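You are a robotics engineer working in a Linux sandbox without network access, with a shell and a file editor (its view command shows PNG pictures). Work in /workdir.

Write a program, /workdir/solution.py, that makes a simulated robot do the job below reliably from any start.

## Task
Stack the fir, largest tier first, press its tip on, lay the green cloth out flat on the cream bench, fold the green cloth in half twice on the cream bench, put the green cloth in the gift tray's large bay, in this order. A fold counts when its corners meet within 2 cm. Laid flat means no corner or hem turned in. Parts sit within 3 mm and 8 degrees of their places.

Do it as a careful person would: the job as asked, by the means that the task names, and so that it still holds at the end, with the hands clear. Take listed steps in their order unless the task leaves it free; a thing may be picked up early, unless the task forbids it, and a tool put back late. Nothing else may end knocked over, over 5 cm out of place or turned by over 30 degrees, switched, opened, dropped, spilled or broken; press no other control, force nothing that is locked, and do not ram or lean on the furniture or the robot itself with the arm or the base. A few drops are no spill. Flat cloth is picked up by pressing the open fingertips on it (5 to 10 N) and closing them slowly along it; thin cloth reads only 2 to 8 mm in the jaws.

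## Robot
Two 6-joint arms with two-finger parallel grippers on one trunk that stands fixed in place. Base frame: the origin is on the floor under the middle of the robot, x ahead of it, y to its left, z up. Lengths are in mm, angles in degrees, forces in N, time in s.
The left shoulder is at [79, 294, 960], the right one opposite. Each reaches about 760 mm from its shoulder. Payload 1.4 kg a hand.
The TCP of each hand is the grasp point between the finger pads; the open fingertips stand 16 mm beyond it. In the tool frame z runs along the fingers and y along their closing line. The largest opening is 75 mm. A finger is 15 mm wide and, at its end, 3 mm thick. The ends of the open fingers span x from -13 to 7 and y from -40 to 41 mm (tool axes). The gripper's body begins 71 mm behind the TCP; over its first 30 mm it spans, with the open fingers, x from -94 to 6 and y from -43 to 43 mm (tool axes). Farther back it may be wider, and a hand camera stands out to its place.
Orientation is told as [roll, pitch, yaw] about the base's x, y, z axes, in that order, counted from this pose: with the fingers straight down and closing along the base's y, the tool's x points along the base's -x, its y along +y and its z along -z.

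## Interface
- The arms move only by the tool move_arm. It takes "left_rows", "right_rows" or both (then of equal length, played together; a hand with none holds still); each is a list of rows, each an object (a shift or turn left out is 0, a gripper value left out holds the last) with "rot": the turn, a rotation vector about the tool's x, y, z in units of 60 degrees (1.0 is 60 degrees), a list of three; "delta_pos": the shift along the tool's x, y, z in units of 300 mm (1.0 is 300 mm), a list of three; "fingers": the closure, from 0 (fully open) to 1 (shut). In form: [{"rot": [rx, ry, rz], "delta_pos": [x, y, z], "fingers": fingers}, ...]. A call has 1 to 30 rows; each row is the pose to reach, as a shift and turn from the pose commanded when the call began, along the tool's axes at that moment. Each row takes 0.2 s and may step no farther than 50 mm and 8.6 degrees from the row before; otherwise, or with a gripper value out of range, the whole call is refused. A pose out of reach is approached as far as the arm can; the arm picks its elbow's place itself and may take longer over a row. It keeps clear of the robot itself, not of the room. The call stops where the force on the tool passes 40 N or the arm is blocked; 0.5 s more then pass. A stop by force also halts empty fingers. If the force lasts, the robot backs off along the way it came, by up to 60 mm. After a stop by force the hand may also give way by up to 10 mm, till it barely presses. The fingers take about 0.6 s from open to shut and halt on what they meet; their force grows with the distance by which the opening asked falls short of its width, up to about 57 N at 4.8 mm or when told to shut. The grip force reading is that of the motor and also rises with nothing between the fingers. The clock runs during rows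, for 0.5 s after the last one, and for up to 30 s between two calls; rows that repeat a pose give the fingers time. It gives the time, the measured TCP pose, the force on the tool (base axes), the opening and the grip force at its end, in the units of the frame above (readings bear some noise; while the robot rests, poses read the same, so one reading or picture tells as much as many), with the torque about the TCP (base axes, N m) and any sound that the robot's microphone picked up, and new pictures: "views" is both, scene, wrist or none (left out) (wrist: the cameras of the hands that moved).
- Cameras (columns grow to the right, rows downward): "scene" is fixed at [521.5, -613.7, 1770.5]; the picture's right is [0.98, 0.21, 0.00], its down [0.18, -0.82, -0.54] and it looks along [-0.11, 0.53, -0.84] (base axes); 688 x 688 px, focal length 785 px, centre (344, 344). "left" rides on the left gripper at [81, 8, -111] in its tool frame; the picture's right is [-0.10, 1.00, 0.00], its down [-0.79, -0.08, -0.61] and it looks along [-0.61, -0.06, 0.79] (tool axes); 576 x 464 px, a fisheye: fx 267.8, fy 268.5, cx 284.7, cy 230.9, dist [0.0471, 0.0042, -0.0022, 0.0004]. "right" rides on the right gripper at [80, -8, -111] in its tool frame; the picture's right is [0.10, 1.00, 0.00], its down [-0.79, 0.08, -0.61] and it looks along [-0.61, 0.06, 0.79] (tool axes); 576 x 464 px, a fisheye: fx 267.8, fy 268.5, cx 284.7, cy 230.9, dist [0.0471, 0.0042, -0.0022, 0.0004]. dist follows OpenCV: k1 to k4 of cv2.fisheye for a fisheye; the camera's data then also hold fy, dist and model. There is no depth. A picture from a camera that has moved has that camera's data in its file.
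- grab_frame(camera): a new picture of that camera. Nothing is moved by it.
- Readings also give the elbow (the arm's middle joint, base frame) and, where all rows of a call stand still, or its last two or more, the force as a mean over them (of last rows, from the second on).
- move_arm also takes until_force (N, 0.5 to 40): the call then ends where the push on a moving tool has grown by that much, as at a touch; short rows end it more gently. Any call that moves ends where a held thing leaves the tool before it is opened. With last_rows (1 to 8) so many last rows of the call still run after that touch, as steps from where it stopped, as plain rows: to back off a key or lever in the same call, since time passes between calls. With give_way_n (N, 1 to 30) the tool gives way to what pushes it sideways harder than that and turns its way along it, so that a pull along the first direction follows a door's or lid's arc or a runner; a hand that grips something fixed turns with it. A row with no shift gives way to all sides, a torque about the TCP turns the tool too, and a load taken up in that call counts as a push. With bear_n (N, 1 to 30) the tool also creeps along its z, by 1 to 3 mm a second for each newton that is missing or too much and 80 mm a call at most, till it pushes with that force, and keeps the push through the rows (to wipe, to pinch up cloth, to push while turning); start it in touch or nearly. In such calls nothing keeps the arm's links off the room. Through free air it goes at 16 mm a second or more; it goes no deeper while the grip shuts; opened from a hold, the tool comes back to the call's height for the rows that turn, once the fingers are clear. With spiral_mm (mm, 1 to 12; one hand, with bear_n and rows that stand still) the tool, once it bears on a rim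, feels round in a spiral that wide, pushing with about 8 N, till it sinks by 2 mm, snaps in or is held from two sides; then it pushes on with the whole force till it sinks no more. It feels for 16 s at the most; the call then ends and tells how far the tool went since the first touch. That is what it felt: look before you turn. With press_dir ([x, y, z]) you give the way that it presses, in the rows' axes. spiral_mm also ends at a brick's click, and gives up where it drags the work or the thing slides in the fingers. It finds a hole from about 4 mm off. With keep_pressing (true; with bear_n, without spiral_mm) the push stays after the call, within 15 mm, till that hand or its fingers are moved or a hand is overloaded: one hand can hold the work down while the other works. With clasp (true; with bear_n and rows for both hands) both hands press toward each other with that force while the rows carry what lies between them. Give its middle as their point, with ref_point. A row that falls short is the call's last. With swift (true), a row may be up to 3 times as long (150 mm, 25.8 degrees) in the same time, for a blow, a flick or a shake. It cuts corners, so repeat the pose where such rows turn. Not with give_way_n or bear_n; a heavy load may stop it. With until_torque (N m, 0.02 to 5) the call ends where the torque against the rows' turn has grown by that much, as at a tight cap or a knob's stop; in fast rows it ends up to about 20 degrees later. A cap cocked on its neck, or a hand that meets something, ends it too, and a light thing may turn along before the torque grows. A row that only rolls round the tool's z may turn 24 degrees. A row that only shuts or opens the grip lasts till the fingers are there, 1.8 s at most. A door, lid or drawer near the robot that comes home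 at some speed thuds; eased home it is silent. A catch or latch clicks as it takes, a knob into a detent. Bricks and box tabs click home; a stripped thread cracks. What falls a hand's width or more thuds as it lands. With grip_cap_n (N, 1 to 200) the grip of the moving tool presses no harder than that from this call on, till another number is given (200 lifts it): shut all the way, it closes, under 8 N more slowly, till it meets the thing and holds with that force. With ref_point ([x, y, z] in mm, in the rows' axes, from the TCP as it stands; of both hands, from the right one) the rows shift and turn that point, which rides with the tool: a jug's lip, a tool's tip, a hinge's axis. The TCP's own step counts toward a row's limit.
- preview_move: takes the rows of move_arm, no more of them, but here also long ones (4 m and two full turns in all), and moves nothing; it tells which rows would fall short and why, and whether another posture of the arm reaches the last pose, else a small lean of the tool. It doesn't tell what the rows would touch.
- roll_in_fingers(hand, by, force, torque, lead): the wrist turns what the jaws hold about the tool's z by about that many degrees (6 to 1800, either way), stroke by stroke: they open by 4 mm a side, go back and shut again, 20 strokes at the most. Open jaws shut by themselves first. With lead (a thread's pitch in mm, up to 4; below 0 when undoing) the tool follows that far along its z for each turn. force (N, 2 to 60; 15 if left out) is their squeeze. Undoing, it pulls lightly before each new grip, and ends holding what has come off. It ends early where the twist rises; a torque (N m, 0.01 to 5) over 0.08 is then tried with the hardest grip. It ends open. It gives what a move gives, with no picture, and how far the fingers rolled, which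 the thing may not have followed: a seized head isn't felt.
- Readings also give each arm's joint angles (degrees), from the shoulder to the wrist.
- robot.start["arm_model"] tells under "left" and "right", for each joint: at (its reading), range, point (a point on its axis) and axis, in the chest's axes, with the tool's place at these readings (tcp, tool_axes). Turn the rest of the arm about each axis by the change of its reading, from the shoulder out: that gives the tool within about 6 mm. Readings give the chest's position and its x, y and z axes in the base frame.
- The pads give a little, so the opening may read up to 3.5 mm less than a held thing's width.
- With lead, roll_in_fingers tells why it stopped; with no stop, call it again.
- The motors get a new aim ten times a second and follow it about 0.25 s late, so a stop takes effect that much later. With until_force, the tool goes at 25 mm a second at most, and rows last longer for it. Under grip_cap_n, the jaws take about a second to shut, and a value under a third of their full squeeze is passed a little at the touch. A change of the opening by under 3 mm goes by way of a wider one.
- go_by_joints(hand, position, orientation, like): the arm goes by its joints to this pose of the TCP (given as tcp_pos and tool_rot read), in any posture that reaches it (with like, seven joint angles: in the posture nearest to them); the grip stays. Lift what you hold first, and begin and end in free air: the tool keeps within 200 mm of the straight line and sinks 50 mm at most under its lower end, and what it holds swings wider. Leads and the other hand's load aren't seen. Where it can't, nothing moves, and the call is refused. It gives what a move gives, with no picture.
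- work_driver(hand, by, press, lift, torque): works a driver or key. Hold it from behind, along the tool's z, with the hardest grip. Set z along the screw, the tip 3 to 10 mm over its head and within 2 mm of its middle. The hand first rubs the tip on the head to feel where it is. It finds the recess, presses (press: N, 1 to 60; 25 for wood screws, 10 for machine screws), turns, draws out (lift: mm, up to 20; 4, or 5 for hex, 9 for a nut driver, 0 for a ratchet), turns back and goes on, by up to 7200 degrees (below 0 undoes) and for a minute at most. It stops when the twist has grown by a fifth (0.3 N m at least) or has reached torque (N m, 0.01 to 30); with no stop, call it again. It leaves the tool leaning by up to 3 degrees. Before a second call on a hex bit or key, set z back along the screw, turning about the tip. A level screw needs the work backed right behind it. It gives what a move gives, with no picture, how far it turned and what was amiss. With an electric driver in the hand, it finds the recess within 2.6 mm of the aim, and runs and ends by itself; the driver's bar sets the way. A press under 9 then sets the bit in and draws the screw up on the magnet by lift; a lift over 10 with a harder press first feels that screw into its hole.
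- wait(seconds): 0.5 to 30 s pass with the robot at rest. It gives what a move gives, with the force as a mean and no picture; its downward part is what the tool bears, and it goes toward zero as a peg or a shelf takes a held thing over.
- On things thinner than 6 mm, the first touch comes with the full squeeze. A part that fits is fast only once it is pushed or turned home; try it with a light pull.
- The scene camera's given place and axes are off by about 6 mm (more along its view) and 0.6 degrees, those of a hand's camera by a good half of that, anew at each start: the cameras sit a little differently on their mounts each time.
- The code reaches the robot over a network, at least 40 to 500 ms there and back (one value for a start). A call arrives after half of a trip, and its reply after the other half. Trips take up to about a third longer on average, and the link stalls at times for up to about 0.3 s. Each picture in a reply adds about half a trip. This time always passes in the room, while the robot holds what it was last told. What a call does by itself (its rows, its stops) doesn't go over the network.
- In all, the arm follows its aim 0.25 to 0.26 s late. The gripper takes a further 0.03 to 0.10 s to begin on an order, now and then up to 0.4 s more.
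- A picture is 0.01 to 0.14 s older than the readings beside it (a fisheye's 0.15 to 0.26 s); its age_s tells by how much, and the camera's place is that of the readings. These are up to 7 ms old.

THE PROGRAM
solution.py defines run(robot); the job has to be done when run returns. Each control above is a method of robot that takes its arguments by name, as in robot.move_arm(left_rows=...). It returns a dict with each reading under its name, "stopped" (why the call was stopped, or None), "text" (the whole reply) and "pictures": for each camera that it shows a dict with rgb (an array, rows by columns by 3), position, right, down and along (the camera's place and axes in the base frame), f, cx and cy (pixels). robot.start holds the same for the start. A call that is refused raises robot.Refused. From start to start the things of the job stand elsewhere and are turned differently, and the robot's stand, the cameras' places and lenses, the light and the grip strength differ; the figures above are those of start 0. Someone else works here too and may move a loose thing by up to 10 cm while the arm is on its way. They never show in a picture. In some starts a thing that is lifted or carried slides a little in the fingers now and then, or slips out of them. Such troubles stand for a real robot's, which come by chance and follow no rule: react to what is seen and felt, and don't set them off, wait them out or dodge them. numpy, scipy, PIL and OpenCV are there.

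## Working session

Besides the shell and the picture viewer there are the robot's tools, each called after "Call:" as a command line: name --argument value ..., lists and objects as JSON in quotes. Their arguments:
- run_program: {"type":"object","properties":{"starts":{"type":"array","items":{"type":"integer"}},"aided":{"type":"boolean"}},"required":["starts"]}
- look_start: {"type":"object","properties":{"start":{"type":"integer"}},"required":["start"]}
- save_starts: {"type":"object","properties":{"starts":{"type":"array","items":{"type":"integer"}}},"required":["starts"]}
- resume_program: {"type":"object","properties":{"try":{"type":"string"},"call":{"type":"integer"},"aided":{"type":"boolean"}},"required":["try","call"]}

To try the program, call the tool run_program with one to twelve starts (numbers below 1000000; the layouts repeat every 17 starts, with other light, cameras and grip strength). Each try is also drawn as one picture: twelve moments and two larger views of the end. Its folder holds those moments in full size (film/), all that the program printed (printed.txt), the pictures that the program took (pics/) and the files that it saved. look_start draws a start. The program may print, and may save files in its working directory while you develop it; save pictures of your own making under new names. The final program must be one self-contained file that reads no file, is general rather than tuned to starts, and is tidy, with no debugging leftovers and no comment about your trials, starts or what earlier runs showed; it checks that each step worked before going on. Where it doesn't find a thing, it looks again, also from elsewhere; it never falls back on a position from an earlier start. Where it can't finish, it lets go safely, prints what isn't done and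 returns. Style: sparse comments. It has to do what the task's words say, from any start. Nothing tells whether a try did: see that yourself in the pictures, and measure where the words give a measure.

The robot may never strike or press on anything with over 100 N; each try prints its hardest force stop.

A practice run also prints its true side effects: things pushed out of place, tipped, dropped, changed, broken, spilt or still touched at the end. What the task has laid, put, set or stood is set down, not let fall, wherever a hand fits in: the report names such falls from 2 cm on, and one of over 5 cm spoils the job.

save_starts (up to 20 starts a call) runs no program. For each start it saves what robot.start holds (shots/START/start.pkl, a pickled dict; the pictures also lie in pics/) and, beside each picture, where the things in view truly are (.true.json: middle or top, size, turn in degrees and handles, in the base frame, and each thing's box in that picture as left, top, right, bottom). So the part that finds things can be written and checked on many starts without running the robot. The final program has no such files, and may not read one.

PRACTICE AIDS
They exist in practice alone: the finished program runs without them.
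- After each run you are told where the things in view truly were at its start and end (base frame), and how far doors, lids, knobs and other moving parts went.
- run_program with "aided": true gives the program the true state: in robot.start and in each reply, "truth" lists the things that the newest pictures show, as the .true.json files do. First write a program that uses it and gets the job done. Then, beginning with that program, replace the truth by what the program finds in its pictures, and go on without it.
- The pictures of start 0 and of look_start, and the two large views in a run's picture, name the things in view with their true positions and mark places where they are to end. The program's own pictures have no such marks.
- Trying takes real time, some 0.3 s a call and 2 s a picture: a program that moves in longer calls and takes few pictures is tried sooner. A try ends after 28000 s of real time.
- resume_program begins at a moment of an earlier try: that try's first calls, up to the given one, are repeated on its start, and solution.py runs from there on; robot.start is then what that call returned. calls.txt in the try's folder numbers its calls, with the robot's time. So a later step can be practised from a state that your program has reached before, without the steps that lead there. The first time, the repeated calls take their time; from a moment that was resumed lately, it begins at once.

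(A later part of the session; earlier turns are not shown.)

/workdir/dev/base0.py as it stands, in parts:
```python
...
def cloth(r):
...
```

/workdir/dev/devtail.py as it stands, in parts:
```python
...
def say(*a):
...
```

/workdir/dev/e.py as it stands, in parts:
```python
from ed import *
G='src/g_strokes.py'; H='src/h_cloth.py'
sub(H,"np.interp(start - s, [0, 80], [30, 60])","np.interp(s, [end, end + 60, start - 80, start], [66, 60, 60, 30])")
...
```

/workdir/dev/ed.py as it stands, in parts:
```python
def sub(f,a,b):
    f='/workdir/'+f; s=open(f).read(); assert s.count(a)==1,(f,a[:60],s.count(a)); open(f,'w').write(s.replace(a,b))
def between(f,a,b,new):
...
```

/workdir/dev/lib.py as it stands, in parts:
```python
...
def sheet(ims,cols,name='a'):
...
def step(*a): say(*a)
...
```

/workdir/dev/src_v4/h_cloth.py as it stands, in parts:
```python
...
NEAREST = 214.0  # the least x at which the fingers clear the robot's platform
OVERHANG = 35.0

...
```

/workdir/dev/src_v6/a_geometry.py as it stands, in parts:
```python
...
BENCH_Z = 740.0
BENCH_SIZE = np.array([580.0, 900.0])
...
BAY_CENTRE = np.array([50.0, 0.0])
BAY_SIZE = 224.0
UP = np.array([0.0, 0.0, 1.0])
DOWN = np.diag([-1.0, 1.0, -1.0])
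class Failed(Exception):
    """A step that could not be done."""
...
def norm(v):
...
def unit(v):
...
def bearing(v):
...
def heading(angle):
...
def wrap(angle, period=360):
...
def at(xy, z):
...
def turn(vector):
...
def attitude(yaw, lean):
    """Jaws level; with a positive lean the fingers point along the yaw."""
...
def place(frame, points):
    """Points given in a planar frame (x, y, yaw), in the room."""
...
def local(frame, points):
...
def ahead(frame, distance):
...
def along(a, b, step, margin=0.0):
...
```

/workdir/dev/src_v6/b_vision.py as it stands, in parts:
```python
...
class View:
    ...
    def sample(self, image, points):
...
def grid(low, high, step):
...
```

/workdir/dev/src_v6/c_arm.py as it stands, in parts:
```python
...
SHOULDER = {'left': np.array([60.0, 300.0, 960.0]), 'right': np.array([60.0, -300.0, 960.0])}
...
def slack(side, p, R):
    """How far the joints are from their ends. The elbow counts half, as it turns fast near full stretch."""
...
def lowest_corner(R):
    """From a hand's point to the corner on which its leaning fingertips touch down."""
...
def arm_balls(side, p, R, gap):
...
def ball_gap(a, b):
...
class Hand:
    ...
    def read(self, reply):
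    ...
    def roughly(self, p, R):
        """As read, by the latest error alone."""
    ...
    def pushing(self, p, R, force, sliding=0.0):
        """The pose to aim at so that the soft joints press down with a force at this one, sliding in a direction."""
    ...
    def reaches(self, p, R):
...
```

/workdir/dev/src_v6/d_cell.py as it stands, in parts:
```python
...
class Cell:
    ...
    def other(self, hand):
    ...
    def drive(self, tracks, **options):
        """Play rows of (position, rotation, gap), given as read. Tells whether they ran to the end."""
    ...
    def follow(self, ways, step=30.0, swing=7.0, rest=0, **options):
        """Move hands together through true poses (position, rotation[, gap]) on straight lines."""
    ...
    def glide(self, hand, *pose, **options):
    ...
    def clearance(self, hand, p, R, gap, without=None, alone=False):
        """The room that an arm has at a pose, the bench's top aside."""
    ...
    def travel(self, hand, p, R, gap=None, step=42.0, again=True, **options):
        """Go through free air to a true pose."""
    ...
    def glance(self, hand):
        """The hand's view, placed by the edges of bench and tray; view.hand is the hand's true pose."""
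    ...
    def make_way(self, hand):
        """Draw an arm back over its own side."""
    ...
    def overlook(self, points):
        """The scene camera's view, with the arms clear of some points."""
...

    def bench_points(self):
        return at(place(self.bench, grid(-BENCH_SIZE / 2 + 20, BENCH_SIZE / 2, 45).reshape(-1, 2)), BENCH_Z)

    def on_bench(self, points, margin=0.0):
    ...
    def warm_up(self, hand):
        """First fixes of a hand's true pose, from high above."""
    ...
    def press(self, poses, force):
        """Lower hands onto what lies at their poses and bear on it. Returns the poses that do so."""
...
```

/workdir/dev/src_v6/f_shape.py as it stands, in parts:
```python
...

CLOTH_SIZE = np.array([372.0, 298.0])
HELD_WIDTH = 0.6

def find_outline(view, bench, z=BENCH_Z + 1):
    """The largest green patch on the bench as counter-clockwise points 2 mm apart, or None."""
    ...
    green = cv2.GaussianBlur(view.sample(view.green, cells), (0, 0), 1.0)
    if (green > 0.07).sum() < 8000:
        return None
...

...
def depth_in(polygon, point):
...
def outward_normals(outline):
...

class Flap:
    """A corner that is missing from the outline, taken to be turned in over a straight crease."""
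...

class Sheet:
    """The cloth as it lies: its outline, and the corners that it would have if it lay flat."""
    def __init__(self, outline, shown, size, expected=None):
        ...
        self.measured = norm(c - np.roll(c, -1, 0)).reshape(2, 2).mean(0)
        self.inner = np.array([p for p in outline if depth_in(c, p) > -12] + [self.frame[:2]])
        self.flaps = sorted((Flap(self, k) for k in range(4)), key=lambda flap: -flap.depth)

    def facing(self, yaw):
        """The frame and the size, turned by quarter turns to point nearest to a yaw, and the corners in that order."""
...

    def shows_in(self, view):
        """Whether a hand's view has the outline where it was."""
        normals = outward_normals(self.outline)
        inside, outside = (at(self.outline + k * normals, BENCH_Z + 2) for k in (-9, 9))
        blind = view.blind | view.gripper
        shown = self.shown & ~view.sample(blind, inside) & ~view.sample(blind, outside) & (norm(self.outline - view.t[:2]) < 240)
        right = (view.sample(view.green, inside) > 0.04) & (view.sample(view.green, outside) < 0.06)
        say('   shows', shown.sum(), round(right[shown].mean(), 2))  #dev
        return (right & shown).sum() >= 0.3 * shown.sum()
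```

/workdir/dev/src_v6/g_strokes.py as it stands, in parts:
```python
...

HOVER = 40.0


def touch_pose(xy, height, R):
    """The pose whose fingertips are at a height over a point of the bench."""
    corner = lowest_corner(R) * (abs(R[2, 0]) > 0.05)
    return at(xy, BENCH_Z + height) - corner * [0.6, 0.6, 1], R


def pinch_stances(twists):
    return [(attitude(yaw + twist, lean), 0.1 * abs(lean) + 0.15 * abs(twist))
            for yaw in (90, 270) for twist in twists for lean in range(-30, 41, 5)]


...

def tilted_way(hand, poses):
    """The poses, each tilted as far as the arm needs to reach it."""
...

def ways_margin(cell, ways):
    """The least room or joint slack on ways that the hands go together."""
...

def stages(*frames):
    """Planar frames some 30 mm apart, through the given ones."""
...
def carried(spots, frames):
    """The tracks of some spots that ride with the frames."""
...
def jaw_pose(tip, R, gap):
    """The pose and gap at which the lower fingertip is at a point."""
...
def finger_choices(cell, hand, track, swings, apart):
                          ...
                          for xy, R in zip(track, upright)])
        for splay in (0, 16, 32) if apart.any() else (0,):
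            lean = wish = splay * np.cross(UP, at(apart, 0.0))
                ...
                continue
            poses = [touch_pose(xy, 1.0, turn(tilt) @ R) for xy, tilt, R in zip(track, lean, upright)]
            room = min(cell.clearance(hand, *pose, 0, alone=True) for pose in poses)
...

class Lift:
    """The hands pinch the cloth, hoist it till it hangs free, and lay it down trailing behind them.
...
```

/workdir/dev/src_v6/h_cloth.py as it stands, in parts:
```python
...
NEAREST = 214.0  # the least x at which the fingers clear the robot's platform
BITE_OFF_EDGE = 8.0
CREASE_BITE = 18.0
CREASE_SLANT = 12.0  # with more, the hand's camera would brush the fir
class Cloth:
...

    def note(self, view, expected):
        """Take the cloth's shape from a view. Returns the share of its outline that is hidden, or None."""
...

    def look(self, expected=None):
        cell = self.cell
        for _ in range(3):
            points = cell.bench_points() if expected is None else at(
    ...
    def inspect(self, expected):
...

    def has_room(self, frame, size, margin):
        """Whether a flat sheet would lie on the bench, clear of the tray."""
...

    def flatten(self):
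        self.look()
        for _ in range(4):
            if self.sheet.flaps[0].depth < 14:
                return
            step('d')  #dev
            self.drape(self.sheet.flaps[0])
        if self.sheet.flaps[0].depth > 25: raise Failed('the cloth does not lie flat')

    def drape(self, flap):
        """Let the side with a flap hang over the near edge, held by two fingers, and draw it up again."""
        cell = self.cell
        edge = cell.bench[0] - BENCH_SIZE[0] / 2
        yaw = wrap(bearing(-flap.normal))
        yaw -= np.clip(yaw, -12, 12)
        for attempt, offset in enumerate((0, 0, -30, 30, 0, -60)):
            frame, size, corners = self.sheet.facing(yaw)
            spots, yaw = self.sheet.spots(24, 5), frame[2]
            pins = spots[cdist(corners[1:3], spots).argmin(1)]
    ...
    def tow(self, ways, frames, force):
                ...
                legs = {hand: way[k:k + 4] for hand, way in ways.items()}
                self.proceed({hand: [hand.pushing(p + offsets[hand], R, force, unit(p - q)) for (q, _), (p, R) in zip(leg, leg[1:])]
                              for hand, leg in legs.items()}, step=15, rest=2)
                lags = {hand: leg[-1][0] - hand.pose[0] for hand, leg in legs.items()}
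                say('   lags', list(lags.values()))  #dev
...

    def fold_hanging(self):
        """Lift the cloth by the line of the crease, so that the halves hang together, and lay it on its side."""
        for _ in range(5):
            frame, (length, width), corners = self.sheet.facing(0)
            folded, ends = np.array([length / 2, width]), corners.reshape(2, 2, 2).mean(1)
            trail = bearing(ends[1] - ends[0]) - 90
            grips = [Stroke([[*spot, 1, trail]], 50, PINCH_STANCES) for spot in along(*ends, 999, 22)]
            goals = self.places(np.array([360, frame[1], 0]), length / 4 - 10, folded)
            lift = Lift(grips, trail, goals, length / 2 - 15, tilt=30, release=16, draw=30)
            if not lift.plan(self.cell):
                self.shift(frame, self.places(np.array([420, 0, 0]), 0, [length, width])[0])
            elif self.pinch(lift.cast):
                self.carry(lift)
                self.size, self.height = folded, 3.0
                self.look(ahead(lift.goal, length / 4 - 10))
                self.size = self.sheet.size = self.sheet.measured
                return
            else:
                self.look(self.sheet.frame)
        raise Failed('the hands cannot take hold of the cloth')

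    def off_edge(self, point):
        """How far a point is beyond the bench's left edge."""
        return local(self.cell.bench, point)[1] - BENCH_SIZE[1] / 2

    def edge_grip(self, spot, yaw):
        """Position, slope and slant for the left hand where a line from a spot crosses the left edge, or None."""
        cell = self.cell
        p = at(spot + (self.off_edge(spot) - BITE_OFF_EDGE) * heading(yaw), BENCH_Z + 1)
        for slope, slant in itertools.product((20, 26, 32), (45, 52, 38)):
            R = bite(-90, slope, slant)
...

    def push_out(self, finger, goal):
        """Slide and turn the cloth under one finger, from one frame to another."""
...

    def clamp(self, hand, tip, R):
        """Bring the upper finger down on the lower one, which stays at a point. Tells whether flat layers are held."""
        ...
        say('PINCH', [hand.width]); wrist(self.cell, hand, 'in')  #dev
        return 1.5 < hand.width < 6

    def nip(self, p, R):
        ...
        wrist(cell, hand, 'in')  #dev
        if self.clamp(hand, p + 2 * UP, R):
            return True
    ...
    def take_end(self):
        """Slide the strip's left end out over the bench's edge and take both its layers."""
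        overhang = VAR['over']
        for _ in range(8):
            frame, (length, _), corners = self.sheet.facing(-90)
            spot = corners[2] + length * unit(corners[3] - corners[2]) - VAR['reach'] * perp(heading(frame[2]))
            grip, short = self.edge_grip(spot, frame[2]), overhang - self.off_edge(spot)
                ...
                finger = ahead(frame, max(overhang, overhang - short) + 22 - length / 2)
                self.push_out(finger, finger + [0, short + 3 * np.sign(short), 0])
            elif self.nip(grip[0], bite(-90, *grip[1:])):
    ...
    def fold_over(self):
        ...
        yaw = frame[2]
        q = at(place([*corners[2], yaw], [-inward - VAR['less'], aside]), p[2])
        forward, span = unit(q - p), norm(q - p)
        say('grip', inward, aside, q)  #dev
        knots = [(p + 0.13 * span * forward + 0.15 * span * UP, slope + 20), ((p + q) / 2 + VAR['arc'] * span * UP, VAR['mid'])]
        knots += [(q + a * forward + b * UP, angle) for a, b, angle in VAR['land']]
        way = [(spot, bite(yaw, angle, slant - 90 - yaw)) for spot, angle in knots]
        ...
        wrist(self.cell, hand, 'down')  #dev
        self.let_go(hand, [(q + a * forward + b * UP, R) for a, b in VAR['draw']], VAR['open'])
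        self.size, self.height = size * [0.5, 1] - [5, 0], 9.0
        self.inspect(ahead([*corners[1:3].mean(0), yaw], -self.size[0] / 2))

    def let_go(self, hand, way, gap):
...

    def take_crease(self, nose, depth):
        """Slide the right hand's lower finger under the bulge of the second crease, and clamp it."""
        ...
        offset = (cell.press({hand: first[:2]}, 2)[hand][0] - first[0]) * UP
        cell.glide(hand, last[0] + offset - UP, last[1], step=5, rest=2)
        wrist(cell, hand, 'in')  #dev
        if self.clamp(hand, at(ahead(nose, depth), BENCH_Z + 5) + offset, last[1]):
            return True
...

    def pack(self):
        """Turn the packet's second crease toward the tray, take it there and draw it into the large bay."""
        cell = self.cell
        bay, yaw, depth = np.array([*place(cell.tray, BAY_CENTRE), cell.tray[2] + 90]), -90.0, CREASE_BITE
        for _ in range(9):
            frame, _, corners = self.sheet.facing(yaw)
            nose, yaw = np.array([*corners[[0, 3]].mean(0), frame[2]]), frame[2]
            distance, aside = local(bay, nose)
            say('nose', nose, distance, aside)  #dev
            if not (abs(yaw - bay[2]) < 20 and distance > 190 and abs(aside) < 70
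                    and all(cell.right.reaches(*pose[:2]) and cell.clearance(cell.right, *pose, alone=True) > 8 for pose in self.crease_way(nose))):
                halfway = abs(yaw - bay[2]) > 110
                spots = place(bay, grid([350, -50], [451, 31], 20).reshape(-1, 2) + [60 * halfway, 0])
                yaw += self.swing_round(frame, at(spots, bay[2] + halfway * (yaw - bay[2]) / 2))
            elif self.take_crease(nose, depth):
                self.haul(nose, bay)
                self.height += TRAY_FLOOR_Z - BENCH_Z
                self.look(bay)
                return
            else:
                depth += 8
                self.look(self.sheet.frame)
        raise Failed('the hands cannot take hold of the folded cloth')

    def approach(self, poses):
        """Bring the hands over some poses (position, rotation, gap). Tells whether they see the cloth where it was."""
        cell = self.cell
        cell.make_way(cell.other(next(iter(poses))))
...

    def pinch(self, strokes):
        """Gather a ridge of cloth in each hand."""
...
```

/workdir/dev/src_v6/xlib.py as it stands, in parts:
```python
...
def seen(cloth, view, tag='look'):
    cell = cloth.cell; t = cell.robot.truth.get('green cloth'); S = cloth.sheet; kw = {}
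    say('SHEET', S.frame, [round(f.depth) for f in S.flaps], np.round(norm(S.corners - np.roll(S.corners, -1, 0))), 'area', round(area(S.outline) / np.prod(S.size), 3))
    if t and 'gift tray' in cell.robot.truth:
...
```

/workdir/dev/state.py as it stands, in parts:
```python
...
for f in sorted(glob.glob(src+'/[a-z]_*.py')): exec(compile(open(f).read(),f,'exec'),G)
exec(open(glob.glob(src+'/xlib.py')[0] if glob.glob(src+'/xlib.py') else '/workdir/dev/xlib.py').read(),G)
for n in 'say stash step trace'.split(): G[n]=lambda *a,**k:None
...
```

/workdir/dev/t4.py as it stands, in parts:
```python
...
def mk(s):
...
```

```bash
cd /workdir/dev; cat > e1.py <<'EOF'
from ed import *
f='src/f_shape.py'
sub(f,"CLOTH_SIZE = np.array([372.0, 298.0])","CLOTH_SIZE = np.array([374.0, 298.0])")
between(f,"def find_outline","    if (green > 0.07)",'''def find_outline(views, bench, z):
    """The largest green patch on the bench as counter-clockwise points 2 mm apart, or None.

    Each place is judged by the first view that shows it.
    """
    low = -BENCH_SIZE / 2 - 10
    cells = at(place(bench, grid(low, -low, 1.0)), z)
    green = np.zeros(cells.shape[:2], np.float32)
    for view in views[::-1]:
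        green = np.where(view.sample(view.blind, cells), green, view.sample(view.green, cells))
    green = cv2.GaussianBlur(green, (0, 0), 1.0)
''')
between(f,"class Flap:","class Sheet:","")
sub(f,'''        self.inner = np.array([p for p in outline if depth_in(c, p) > -12] + [self.frame[:2]])
        self.flaps = sorted((Flap(self, k) for k in range(4)), key=lambda flap: -flap.depth)
''','''
    def flap(self):
        """Depth and outward normal of the largest corner that the outline lacks, taken to be turned in."""
        inner = np.array([p for p in self.outline if depth_in(self.corners, p) > -12] + [self.frame[:2]])
        normals = heading(self.frame[2] + np.arange(0, 360, 3))
        depths = (self.corners @ normals.T).max(0) - (inner @ normals.T).max(0)
        return depths.max(), normals[depths.argmax()]
''')
between(f,"    def shows_in",None,'''    def shows_in(self, view):
        """Whether a hand's view has the outline where it was, rather than somewhere near."""
        points, normals = self.outline[self.shown][::6], outward_normals(self.outline)[self.shown][::6]
        shifts = grid([-120, -120], [121, 121], 8).reshape(-1, 2)
        kind = np.float32(np.where(view.blind | view.gripper, 0, np.where(view.green > 0.05, 1, -1)))
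        inside, outside = (view.sample(kind, at(points + k * normals + shifts[:, None], BENCH_Z + 2)) for k in (-10, 10))
        fits = (inside - outside > 1.5).sum(1)
        say('   shows', fits.max(), round(fits[norm(shifts) < 20].max() / max(fits.max(), 1), 2))  #dev
        return fits[norm(shifts) < 20].max() >= 0.9 * fits.max() - 3


''')

f='src/g_strokes.py'
between(f,"HOVER = 40.0","def tilted_way",'''HOVER = 40.0
PINCH_GAP = 50.0
FINGER_WEB = np.array([-90.0, 0.0, -60.0])
TILTS = at(grid([-84, -84], [85, 85], 4).reshape(-1, 2), 0.0)


def touch_pose(xy, R, rise=0.0):
    """The pose whose fingertips are on the cloth at a point of the bench, or so far above it."""
    corner = lowest_corner(R) * (abs(R[2, 0]) > 0.05)
    return at(xy, BENCH_Z + 1 + rise) - corner * [0.6, 0.6, 1], R


''')
between(f,"def ways_margin","def stages","")
sub(f,'''        for splay in''','''        spare[np.array([(turns @ R @ FINGER_WEB)[:, 2] < 16 for R in upright])] = -90
        for splay in''')
sub(f,"touch_pose(xy, 1.0, turn(tilt) @ R)","touch_pose(xy, turn(tilt) @ R)")
between(f,"class Lift:",None,'''def pinch_choices(cell, hand, frames):
    """Rotations with which a hand can pinch along each of some frames, as (merit, first pose, the arm's spheres)."""
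    found = []
    for yaw, lean in itertools.product((90, 270), range(-25, 41, 5)):
        poses = [touch_pose(frame, attitude(frame[2] + yaw, lean), rise) for rise in (0, HOVER) for frame in frames]
        spare = min(slack(hand.side, *pose) for pose in poses)
        if spare >= 4 and all(hand.reaches(*pose) for pose in poses):
            room = min(cell.clearance(hand, *pose, PINCH_GAP, alone=True) for pose in poses)
            if room > 10:
                found.append((0.5 * min(spare, 15) + 0.2 * min(room, 25) - 0.1 * abs(lean), poses[0],
                              [arm_balls(hand.side, *pose, PINCH_GAP) for pose in poses]))
    return found


def hoisting_ways(pinches, start, goal, hang):
    """Ways that hoist the cloth till it hangs free, lay it down trailing behind the hands, and draw them out.

    The frames lie midway between the pinches and point along the trailing cloth.
    """
    first, last, back = at(start, 0.0), at(goal, 0.0), at(heading(goal[2]), 0.0)
    top = last + (hang + 35) * back + (hang + 40) * UP
    knots = [first, at(first + 0.35 * (top - first), top[2]), top, last + (hang - 30) * back + (hang - 25) * UP,
             last + 8 * UP, last - 30 * back + 24 * UP, last - 30 * back + 50 * UP]
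    legs = [[first]] + [np.linspace(a, b, int(norm(b - a) / 30) + 2)[1:] for a, b in zip(knots, knots[1:])]
    ends = np.cumsum([len(leg) for leg in legs])[[0, 2, 4, 6]]
    ways = {}
    for hand, (p, R) in pinches.items():
        poses = []
        for k, middle in enumerate(np.vstack(legs), 1):
            about = turn(np.interp(k, [3, ends[1]], [0, wrap(goal[2] - start[2])]) * UP)
            tilt = turn(np.interp(k, ends[1:3], [0, 30]) * np.cross(back, UP))
            poses.append((middle + about @ (p - first), tilt @ about @ R))
        ways[hand] = tilted_way(hand, poses)
    return [{hand: way[a:b] for hand, way in ways.items()} for a, b in zip(ends, ends[1:])]


def passable(cell, ways):
    """Whether both hands have room and reach on ways that they go together."""
    return (all(hand.reaches(*pose) and cell.clearance(hand, *pose, 20, alone=True) > 8
                for hand, way in ways.items() for pose in way)
            and all(ball_gap(*(arm_balls(hand.side, *pose, 20) for hand, pose in zip(ways, poses))) > 12
                    for poses in zip(*ways.values())))


def plan_hoist(cell, spots, start, goals, hang):
    """The hands' poses for pinching the left and the right spot, and their ways to one of some goals, or None."""
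    for goal in goals:
        choices = [pinch_choices(cell, hand, at(carried(spot, [start, goal]), [start[2], goal[2]]))
                   for hand, spot in zip(cell.hands, spots)]
        options = []
        for option in itertools.product(*choices):
            merits, poses, balls = zip(*option)
            room = min(map(ball_gap, *balls))
            if room > 14:
                options.append((sum(merits) + 0.3 * min(room, 30), dict(zip(cell.hands, poses))))
        for _, pinches in sorted(options, key=lambda option: -option[0])[:8]:
            legs = hoisting_ways(pinches, start, goal, hang)
            if all(passable(cell, ways) for ways in legs):
                say('plan', start, goal, [Rotation.from_matrix(R @ DOWN).as_euler('xyz', degrees=True) for _, R in pinches.values()])  #dev
                return pinches, legs
    return None


''')

f='src/d_cell.py'
sub(f,'''    def bench_points(self):''','''    def peer(self, spot):
        """The nearer hand's view straight down at a spot."""
        hand = self.left if spot[1] > 0 else self.right
        self.warm_up(hand)
        self.make_way(self.other(hand))
        radial = bearing(spot[:2] - SHOULDER[hand.side][:2])
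        for short, twist in itertools.product((0, 60, -60, 130, 200, 300, 400), (0, 50, -50, 95, -95)):
            R = attitude(radial + twist, max(short, 0) / 8 - 15)
            p = at(spot[:2] - short * heading(radial), BENCH_Z + 270) - R @ [60, 0, -127]
            if slack(hand.side, *hand.roughly(p, R)) > 5 and self.clearance(hand, p, R, 75) > 20:
                self.travel(hand, p, R, 75, views='wrist')
                break
        view = self.glance(hand)
        view.blind = view.blind | view.gripper
        return view

    def bench_points(self):''')

f='src/h_cloth.py'
between(f,"    def note(self","    def has_room",'''    def note(self, views, expected):
        """Take the cloth's shape from some views. Returns the points of its outline where it is hidden, or None."""
        outline = find_outline(views, self.cell.bench, BENCH_Z + self.height)
        if outline is None:
            return None
        beyond = at(outline + 5 * outward_normals(outline), BENCH_Z + self.height)
        hidden = np.all([view.sample(view.blind, beyond) for view in views], 0)
        self.sheet = Sheet(outline, ~hidden & self.cell.on_bench(outline, 3 + self.height), self.size, expected)
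        seen(self, views[-1]); say('hidden', hidden.sum())  #dev
        return outline[hidden]

    def look(self, expected=None, closely=False):
        """Find the cloth with the scene camera or, closely, with a hand's. The hands look at what stays hidden."""
        cell = self.cell
        points = cell.bench_points() if expected is None else at(
            place(expected, grid(-self.size / 2 - 45, self.size / 2 + 60, 30).reshape(-1, 2)), BENCH_Z)
        views = [cell.peer(expected) if closely else cell.overlook(points)]
        hidden = self.note(views, expected)
        for spot in place(cell.bench, [[-50, 250], [-50, 0], [0, -280]]):
            if hidden is not None and len(hidden) < 10:
                return
            views.append(cell.peer(spot if hidden is None else hidden[cdist(hidden, hidden).sum(1).argmin()]))
            say('NOTE peer')  #dev
            hidden = self.note(views, expected)
        if hidden is None:
            raise Failed('the cloth was not found')

''')
between(f,"    def flatten(self","        cell = self.cell\n        edge =",'''    def flatten(self):
        self.look()
        for attempt in range(7):
            depth, normal = self.sheet.flap()
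            lack = self.size - self.sheet.measured
            if depth < 14 + 2 * max(attempt - 2, 0):
                if lack.max() < 12:
                    return
                # A whole hem is turned in. Of the two that it may be, the farther one was not draped last.
                normal = heading(wrap(self.sheet.frame[2] + 90 * lack.argmax(), 180))
            if attempt < 6:
                step('d')  #dev
                self.drape(normal)
        raise Failed('the cloth does not lie flat')

    def drape(self, normal):
        """Let one side hang over the near edge, held by two fingers, so that it falls open, and draw it up again."""
''')
sub(f,"bearing(-flap.normal)","bearing(-normal)")
sub(f,'''                self.proceed({hand: [hand.pushing(p + offsets[hand], R, force, unit(p - q)) for (q, _), (p, R) in zip(leg, leg[1:])]
                              for hand, leg in legs.items()}, step=15, rest=2)
''','''                if not self.proceed({hand: [hand.pushing(p + offsets[hand], R, force, unit(p - q)) for (q, _), (p, R) in zip(leg, leg[1:])]
                                     for hand, leg in legs.items()}, step=15, rest=2):
                    frames = frames[:k + 2]
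                    break
''')
between(f,"    def fold_hanging","    def off_edge",'''    def fold_hanging(self):
        """Lift the cloth by the line of the crease, so that the halves hang together, and lay it on its side."""
        for _ in range(5):
            frame, (length, width), corners = self.sheet.facing(0)
            folded, ends = np.array([length / 2, width]), corners.reshape(2, 2, 2).mean(1)
            start = np.array([*ends.mean(0), bearing(ends[1] - ends[0]) - 90])
            goals = self.places(np.array([360, frame[1], 0]), length / 4 - 10, folded)
            plan = plan_hoist(self.cell, along(*ends[::-1], 999, 22), start, goals, length / 2 - 15)
            if not plan:
                self.shift(frame, self.places(np.array([420, 0, 0]), 0, [length, width])[0])
            elif not self.pinch(plan[0]):
                self.look(self.sheet.frame)
                if self.sheet.flap()[0] > 25:
                    self.flatten()
            else:
                crease = self.carry(*plan[1])
                self.size, self.height = folded, 3.0
                self.look(ahead([*crease, 0], length / 4 - 10))
                self.check_fold()
                return
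        raise Failed('the hands cannot take hold of the cloth')

    def check_fold(self):
        """Layers that are askew or fall short show as an outline of the wrong size or with a corner missing."""
        say('NOTE', 'chk%+d%+d,%d' % (*(self.sheet.measured - self.size), self.sheet.flap()[0]))  #dev
        if np.abs(self.sheet.measured - self.size).max() > 28 or self.sheet.flap()[0] > 40:
            raise Failed('the corners of the fold do not meet')
        self.size = self.sheet.size = self.sheet.measured

''')
sub(f,"return 1.5 < hand.width < 6","return least < hand.width < 6")
sub(f,"def clamp(self, hand, tip, R):","def clamp(self, hand, tip, R, least):")
sub(f,"self.clamp(hand, p + 2 * UP, R)","self.clamp(hand, p + 2 * UP, R, 1.5)")
sub(f,"        overhang = VAR['over']\n","")
s=open('/workdir/'+f).read().replace("VAR['reach']","NIP_OFF_HEM").replace('overhang','OVERHANG').replace("VAR['less']","FOLD_SLACK").replace("VAR['arc']","0.42").replace("VAR['mid']","90").replace("VAR['land']","((-27, 75, 130), (-5, 45, 140), (0, 14, 145))").replace("VAR['draw']","((0, 4), (20, 6), (42, 10), (50, 70))").replace("VAR['open']","16"); open('/workdir/'+f,'w').write(s)
sub(f,"BITE_OFF_EDGE = 8.0\n","OVERHANG = 29.0\nNIP_OFF_EDGE = 8.0\nNIP_OFF_HEM = 50.0\nFOLD_SLACK = 8.0  # a released end creeps on by this much as it straightens\n")
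sub(f,"- BITE_OFF_EDGE","- NIP_OFF_EDGE")
sub(f,"        self.inspect(ahead([*corners[1:3].mean(0), yaw], -self.size[0] / 2))\n","        self.look(ahead([*corners[1:3].mean(0), yaw], -self.size[0] / 2), closely=True)\n        self.check_fold()\n")
sub(f,'''        cell.glide(hand, last[0] + offset - UP, last[1], step=5, rest=2)
        wrist(cell, hand, 'in')  #dev
        if self.clamp(hand, at(ahead(nose, depth), BENCH_Z + 5) + offset, last[1]):''','''        if variant(self, 'scissor', 0, 1): self.proceed({hand: [jaw_pose(at(ahead(nose, s), BENCH_Z + 3) + offset, last[1], g) for s, g in ((0, 45), (6, 37), (12, 29), (18, 21), (24, 13))]}, step=5); depth = 26  #dev
        else: self.proceed({hand: [(last[0] + offset, last[1])]}, step=5, rest=2)
        if self.clamp(hand, at(ahead(nose, depth), BENCH_Z + 5) + offset, last[1], 1.1):''')
sub(f,"                depth += 8\n","")
between(f,"    def pinch(self",None,'''    def pinch(self, poses):
        """Gather a ridge of cloth in each hand."""
        cell = self.cell
        if not self.approach({hand: (*pose, PINCH_GAP) for hand, pose in poses.items()}):
            return False
        empty = poses
        for force in (7, 9, 11):
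            self.proceed({hand: [(*hand.pushing(*pose, force), gap) for gap in np.linspace(hand.gap, 0, 9)[1:]]
                          for hand, pose in cell.press(empty, force).items()}, rest=1)
            say('PINCH', [hand.width for hand in poses])  #dev
            empty = {hand: pose for hand, pose in empty.items() if hand.width < HELD_WIDTH}
            if not empty:
                return True
            cell.follow({hand: [(p + 15 * UP, R), (p + 30 * UP, R), (p + 30 * UP, R, PINCH_GAP)] for hand, (p, R) in empty.items()}, rest=1)
        cell.drive({hand: [(*hand.aim, PINCH_GAP)] * 2 for hand in poses})
        self.leave(poses)
        return False

    def proceed(self, ways, **options):
        """Follow some ways, going on after a stop or two. Tells whether the hands got to their ends."""
        for _ in range(3):
            if self.cell.follow(ways, **options):
                return True
            done = np.argmin(np.sum([[norm(p - hand.pose[0]) + sum(abs(g - hand.width) for g in gap) for p, _, *gap in way]
                                     for hand, way in ways.items()], 0))
            ways = {hand: way[min(done + 1, len(way) - 1):] for hand, way in ways.items()}
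        return False

    def carry(self, up, down, away):
        """Hoist the pinched cloth, lay it down and let go. Returns where its crease lies."""
        self.proceed(up, step=24, rest=2)
        self.proceed(down, step=16, rest=1)
        ends = {hand: way[-1] for hand, way in down.items()}
        self.proceed({hand: [(p + (2 + 8 * abs(R[2, 1])) * UP, R, 16)] for hand, (p, R) in ends.items()}, rest=2)
        self.proceed(away, step=10)
        return np.mean([p[:2] for p, _ in ends.values()], 0)


''')
sub('dev/xlib.py',"[round(f.depth) for f in S.flaps]","[round(S.flap()[0])]")
open('/workdir/dev/xlib.py','a').write('''def variant(C, name, *values):
    import zlib
    v = values[zlib.crc32((name + str(np.round(C.cell.robot.start['pictures']['scene']['position']))).encode()) // 7 % len(values)]
    say('NOTE', f'{name[:3]}={v}'); return v
''')
EOF
python3 e1.py; cat t6.py; grep -n "^ *'" /dev/null; grep -h '^plan' ../runs/030_*/say.txt | cut -c1-200
```

```text
from t4 import *
for s in map(int,sys.argv[1:]):
    C,cell=mk(s); dry(C); t=time.time(); l=C.look; C.look=lambda e=None: e is None or l(e)
    try: C.flatten(); C.fold_hanging()
    except Failed as e: print('FAILED',e)
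    print('==',s,round(time.time()-t))
plan [398.1 169.2 0.9] [360. 169.2 0. ] [('right', array([0. , 0. , 90.9]), array([-30., 0., 90.])), ('left', array([0. , 0. , 90.9]), array([-30., 0., 90.]))]
plan [397.5 122.4 -0.7] [360. 122.4 0. ] [('right', array([0. , 0. , 89.3]), array([-30., 0., 90.])), ('left', array([0. , 0. , 89.3]), array([-26., 0., 90.]))]
plan [427.4 119.8 -1.1] [360. 119.8 0. ] [('right', array([0. , 0. , 88.9]), array([-30., 0., 90.])), ('left', array([0. , 0. , 88.9]), array([-26., 0., 90.]))]
plan [425.6 123. 0.5] [360. 123. 0.] [('right', array([0. , 0. , 90.5]), array([-30., 0., 90.])), ('left', array([0. , 0. , 90.5]), array([-30., 0., 90.]))]
plan [399.9 119.5 0.2] [360. 119.5 0. ] [('right', array([0. , 0. , 90.2]), array([-30., 0., 90.])), ('left', array([0. , 0. , 90.2]), array([-30., 0., 90.]))]
plan [398.6 114.1 0.1] [360. 114.1 0. ] [('right', array([0. , 0. , 90.1]), array([-30., 0., 90.])), ('left', array([0. , 0. , 90.1]), array([-26., 0., 90.]))]
plan [395.9 119.9 -0.8] [360. 119.9 0. ] [('right', array([0. , 0. , 89.2]), array([-30., 0., 90.])), ('left', array([0. , 0. , 89.2]), array([-26., 0., 90.]))]
plan [395.4 120.6 0.5] [360. 120.6 0. ] [('right', array([0. , 0. , 90.5]), array([-30., 0., 90.])), ('left', array([0. , 0. , 90.5]), array([-30., 0., 90.]))]
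plan [405.4 117.4 0.6] [360. 117.4 0. ] [('right', array([0. , 0. , 90.6]), array([-30., -0., 90.])), ('left', array([0. , 0. , 90.6]), array([-30., -0., 90.]))]
```

```bash
cd /workdir/dev; cat t4.py t7.py
```

```text
from lib import *
VERB[0]=1
exec(open('xlib.py').read())
import lib; lib.VAR=VAR; lib.snap=lib.wrist=lambda *a:None
class Rb: pass
def mk(s):
    d,t=load(s); r=Rb(); r.start=d; cell=Cell(r); cell.camera=trueview(s); cell.bench=np.array([*t['cream bench']['top'][:2],0]); cell.tray=np.array([*t['gift tray']['centre'][:2],0]); cell.post=cell.tray[:2]+[-115,50]
    fr=lambda t:(lambda P:np.array([*P[2],bearing(P[0]-P[2])]))(np.array(t['green cloth']['own_corners'])[:,:2])
    o=place(fr(t),local(fr(load(5)[1]),find_outline(trueview(5),np.array([457,-95,0.]))))
    C=Cloth(cell); C.sheet=Sheet(o,np.ones(len(o),bool),CLOTH_SIZE); return C,cell
def ideal(frame,size,cut=0):
    b=box(size)
    if cut: b=np.array([b[0],b[1],b[2]-[0,cut],b[2]-[cut,0],b[3]])
    o=place(frame,sides(b,2,1)[0]); return Sheet(o,np.ones(len(o),bool),np.array(size,float),frame)
def dry(C):
    cell=C.cell; C.pinch=lambda c:True; C.carry=lambda l:None; C.n=0
    def look(e): C.sheet=ideal(np.array(e),C.size)
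    def tow(ways,frames,force):
        e=C.sheet.frame; e=np.array([*place(frames[-1],local(frames[0],e)),e[2]+frames[-1][2]-frames[0][2]])
        if force==9: C.n+=1; C.sheet=ideal(np.array([*e[:2],wrap(e[2],180)]),C.size,120*(C.n==1))
        else: C.sheet=Sheet(place(frames[-1],local(frames[0],C.sheet.outline)),C.sheet.shown,C.size,e)
        return True
    def follow(ways,**k):
        for h,w in ways.items():
            sl=min(slack(h.side,*q[:2]) for q in w); room=min(cell.clearance(h,*q[:2],20) for q in w)
            if sl<4 or room<15: say('   TIGHT',h.side,w[-1][0],round(sl),round(room))
            h.aim=h.reading=w[-1][:2]; h.width=3
        return True
    cell.follow=follow; cell.travel=lambda h,p,R,*a,**k: follow({h:[(p,R)]}); cell.glance=lambda h:None
    C.look,C.tow=look,tow
from t4 import *
for s in map(int,sys.argv[1:]):
    C,cell=mk(s); dry(C); t=time.time(); C.size=np.array([183.,150]); C.sheet=ideal(np.array([421,cell.bench[1]+187,-90.]),C.size)
    C.inspect=lambda e:None; C.approach=lambda p:True; cell.press=lambda poses,f:(cell.follow({h:[p] for h,p in poses.items()}),poses)[1]; cell.right.gap=40
    cell.make_way(cell.left)
    try: C.pack()
    except Failed as e: print('FAILED',e)
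    print('==',s,cell.bench,round(time.time()-t))
```

```bash
cd /workdir/dev; sed -i 's/C.carry=lambda l:None/C.carry=lambda u,d,a:np.mean([w[-1][0][:2] for w in d.values()],0)/' t4.py; (python3 t6.py 0 2 5 6 7 > o1.txt 2>&1 &  python3 t6.py 1 3 8 9 10 > o2.txt 2>&1; wait); cat o1.txt o2.txt | grep -v '^drape\|^STEP\|^shift' | cut -c1-150; python3 t7.py 3 5 7 10 | grep '==\|FAIL\|TIGHT'
cat > t8.py <<'EOF'
from t4 import *
for s in (5,7):
    C,cell=mk(s); dry(C); cell.warm_up=lambda h:None
    class V: blind=gripper=False
    def gl(h): 
        p,R=h.reading; V.info=(h.side[0],p+R@[81,0,-127],Rotation.from_matrix(R @ DOWN).as_euler('xyz', degrees=True)); return V
    cell.glance=gl
    for spot in [(230,280),(230,-20),(600,280),(600,-20),(421,cell.bench[1]+187),cell.tray[:2]+[50,0],*place(cell.bench, [[-50, 250], [-50, 0], [0, -280]])]:
        cell.peer(np.array(spot,float)); print(np.array(spot),*V.info)
EOF
python3 t8.py
```

```text
Traceback (most recent call last):
  File "/workdir/dev/t6.py", line 3, in <module>
    C,cell=mk(s); dry(C); t=time.time(); l=C.look; C.look=lambda e=None: e is None or l(e)
           ~~^^^
  File "/workdir/dev/t4.py", line 9, in mk
    o=place(fr(t),local(fr(load(5)[1]),find_outline(trueview(5),np.array([457,-95,0.]))))
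                                       ~~~~~~~~~~~~^^^^^^^^^^^^^^^^^^^^^^^^^^^^^^^^^^^^
TypeError: find_outline() missing 1 required positional argument: 'z'
Traceback (most recent call last):
  File "/workdir/dev/t6.py", line 3, in <module>
    C,cell=mk(s); dry(C); t=time.time(); l=C.look; C.look=lambda e=None: e is None or l(e)
           ~~^^^
  File "/workdir/dev/t4.py", line 9, in mk
    o=place(fr(t),local(fr(load(5)[1]),find_outline(trueview(5),np.array([457,-95,0.]))))
                                       ~~~~~~~~~~~~^^^^^^^^^^^^^^^^^^^^^^^^^^^^^^^^^^^^
TypeError: find_outline() missing 1 required positional argument: 'z'Traceback (most recent call last):
  File "/workdir/dev/t7.py", line 3, in <module>
    C,cell=mk(s); dry(C); t=time.time(); C.size=np.array([183.,150]); C.sheet=ideal(np.array([421,cell.bench[1]+187,-90.]),C.size)
           ~~^^^
  File "/workdir/dev/t4.py", line 9, in mk
    o=place(fr(t),local(fr(load(5)[1]),find_outline(trueview(5),np.array([457,-95,0.]))))
                                       ~~~~~~~~~~~~^^^^^^^^^^^^^^^^^^^^^^^^^^^^^^^^^^^^
TypeError: find_outline() missing 1 required positional argument: 'z'
Traceback (most recent call last):
  File "/workdir/dev/t8.py", line 3, in <module>
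    C,cell=mk(s); dry(C); cell.warm_up=lambda h:None
           ~~^^^
  File "/workdir/dev/t4.py", line 9, in mk
    o=place(fr(t),local(fr(load(5)[1]),find_outline(trueview(5),np.array([457,-95,0.]))))
                                       ~~~~~~~~~~~~^^^^^^^^^^^^^^^^^^^^^^^^^^^^^^^^^^^^
TypeError: find_outline() missing 1 required positional argument: 'z'
```

```bash
cd /workdir/dev; sed -i 's/find_outline(trueview(5),np.array(\[457,-95,0.\]))/find_outline([trueview(5)],np.array([457,-95,0.]),741.)/' t4.py; (python3 t6.py 0 2 5 6 7 > o1.txt 2>&1 &  python3 t6.py 1 3 8 9 10 > o2.txt 2>&1; wait); cat o1.txt o2.txt | grep -v '^drape\|^STEP\|^shift' | cut -c1-150; python3 t7.py 3 5 7 10 | grep '==\|FAIL\|TIGHT'; python3 t8.py
```

```text
d
d
plan [404. 125.   0.] [360. 125.   0.] [array([ 0.,  0., 90.]), array([ 0.,  0., 90.])]
NOTE chk+0+0,0
== 0 5
d
d
plan [436. 125.   0.] [360. 125.   0.] [array([ 0.,  0., 90.]), array([ 0.,  0., 90.])]
NOTE chk+0+0,0
== 2 6
d
d
plan [404. 125.   0.] [360. 125.   0.] [array([ 0.,  0., 90.]), array([ 0.,  0., 90.])]
NOTE chk+0+0,0
== 5 4
d
d
plan [404. 125.   0.] [360. 125.   0.] [array([ 0.,  0., 90.]), array([ 0.,  0., 90.])]
NOTE chk+0+0,0
== 6 4
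d
d
plan [436. 125.   0.] [360. 125.   0.] [array([ 0.,  0., 90.]), array([ 0.,  5., 90.])]
NOTE chk+0+0,0
== 7 5
d
d
plan [404. 125.   0.] [360. 125.   0.] [array([ 0.,  0., 90.]), array([ 0.,  0., 90.])]
NOTE chk+0+0,0
== 1 4
d
d
plan [436. 125.   0.] [360. 125.   0.] [array([ 0.,  0., 90.]), array([ 0.,  0., 90.])]
NOTE chk+0+0,0
== 3 6
d
d
plan [404. 125.   0.] [360. 125.   0.] [array([ 0.,  0., 90.]), array([ 0.,  0., 90.])]
NOTE chk+0+0,0
== 8 4
d
d
plan [404. 125.   0.] [360. 125.   0.] [array([ 0.,  0., 90.]), array([ 0.,  0., 90.])]
NOTE chk+0+0,0
== 9 5
d
d
plan [404. 125.   0.] [360. 125.   0.] [array([ 0.,  0., 90.]), array([ 0.,  0., 90.])]
NOTE chk+0+0,0
== 10 4
[230 280] l [ 209.9  282.4 1015.4] [ 0.  15.  -6.7]
[230 -20] r [ 210.   -23.1 1015.4] [-0.  15.   8.7]
[600 280] l [ 541.1  261.4 1012.7] [ 0.   7.5 92.9]
[600 -20] r [ 417.9 -132.2 1006.4] [ -0.  -10.   77.4]
[421.  92.] l [ 412.4   73.6 1015.4] [ 0.  15.  65.1]
[ 432. -390.] r [ 429.  -410.1 1015.4] [ 0.  15.  81.4]
[407. 155.] l [ 400.8  135.7 1015.4] [ 0.  15.  72.3]
[407. -95.] r [ 418.8 -111.5 1015.4] [  0.   15.  125.6]
[ 457. -375.] r [ 455.  -395.2 1015.4] [ 0.  15.  84.3]
[230 280] l [ 209.9  282.4 1015.4] [ 0.  15.  -6.7]
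[230 -20] r [ 210.   -23.1 1015.4] [-0.  15.   8.7]
[600 280] l [ 541.1  261.4 1012.7] [ 0.   7.5 92.9]
[600 -20] r [ 417.9 -132.2 1006.4] [ -0.  -10.   77.4]
[421. 242.] l [ 419.5  221.8 1015.4] [ 0.  15.  85.9]
[ 532. -240.] r [ 536.3 -259.8 1015.4] [  0.   15.  102.2]
[507. 305.] l [ 509.   284.8 1015.4] [ 0.  15.  95.6]
[507.  55.] l [ 446.    64.8 1012.7] [ 0.   7.5 66.3]
[ 557. -225.] r [ 502.6 -254.2 1012.7] [  0.    7.5 103.6]Traceback (most recent call last):
  File "/workdir/dev/t7.py", line 6, in <module>
    try: C.pack()
         ~~~~~~^^
  File "/workdir/src/h_cloth.py", line 337, in pack
    elif self.take_crease(nose, depth):
         ~~~~~~~~~~~~~~~~^^^^^^^^^^^^^
  File "/workdir/src/h_cloth.py", line 301, in take_crease
    if variant(self, 'scissor', 0, 1): self.proceed({hand: [jaw_pose(at(ahead(nose, s), BENCH_Z + 3) + offset, last[1], g) for s, g in ((0, 45), (6, 37), (12, 29), (18, 21), (24, 13))]}, step=5); depth = 26  #dev
       ^^^^^^^
NameError: name 'variant' is not defined
```

```bash
cd /workdir/dev; cat > e2.py <<'EOF'
from ed import *
f='src/h_cloth.py'
sub(f,'''    def look(self, expected=None, closely=False):
        """Find the cloth with the scene camera or, closely, with a hand's. The hands look at what stays hidden."""''','''    def look(self, expected=None):
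        """Find the cloth with the scene camera or, once it is thick, from straight above. The hands look at what stays hidden."""''')
sub(f,"cell.peer(expected) if closely else","cell.peer(expected) if self.height > 5 else")
sub(f,", closely=True)",")")
between(f,"    def pack(self","    def approach",'''    def pack(self):
        """Turn the packet's second crease toward the tray, take it there and draw it into the large bay."""
        cell = self.cell
        bay, yaw = np.array([*place(cell.tray, BAY_CENTRE), cell.tray[2] + 90]), -90.0
        for _ in range(10):
            say('NOTE', 'bay%d' % np.abs(local(bay, self.sheet.outline)).max())  #dev
            if np.abs(local(bay, self.sheet.outline)).max() < BAY_SIZE / 2 + 7:
                return self.check_fold()
            frame, _, corners = self.sheet.facing(yaw)
            nose, yaw = np.array([*corners[[0, 3]].mean(0), frame[2]]), frame[2]
            distance, aside = local(bay, nose)
            say('nose', nose, distance, aside)  #dev
            if distance < 30:
                self.push(ahead(nose, 45), ahead(bay, 40 - self.size[0] / 2))
            elif not (abs(yaw - bay[2]) < 20 and distance > 190 and abs(aside) < 70
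                      and all(cell.right.reaches(*pose[:2]) and cell.clearance(cell.right, *pose, alone=True) > 8 for pose in self.crease_way(nose))):
                halfway = abs(yaw - bay[2]) > 110
                spots = place(bay, grid([350, -50], [451, 31], 20).reshape(-1, 2) + [60 * halfway, 0])
                yaw += self.swing_round(frame, at(spots, bay[2] + halfway * (yaw - bay[2]) / 2))
            elif self.take_crease(nose):
                self.haul(nose, bay)
                self.look(bay)
            else:
                self.look(self.sheet.frame)
        raise Failed('the cloth is not in the bay')

''')
sub(f,"def take_crease(self, nose, depth):","def take_crease(self, nose, depth=CREASE_BITE):")
sub(f,"def push_out(","def push("); sub(f,"self.push_out(","self.push(")
EOF
python3 e2.py; cd ..; dev/build.sh dev/xlib.py; cp -r src dev/src_v7; cp dev/xlib.py dev/src_v7
```

```text
2040 solution.py
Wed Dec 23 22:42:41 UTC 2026
```

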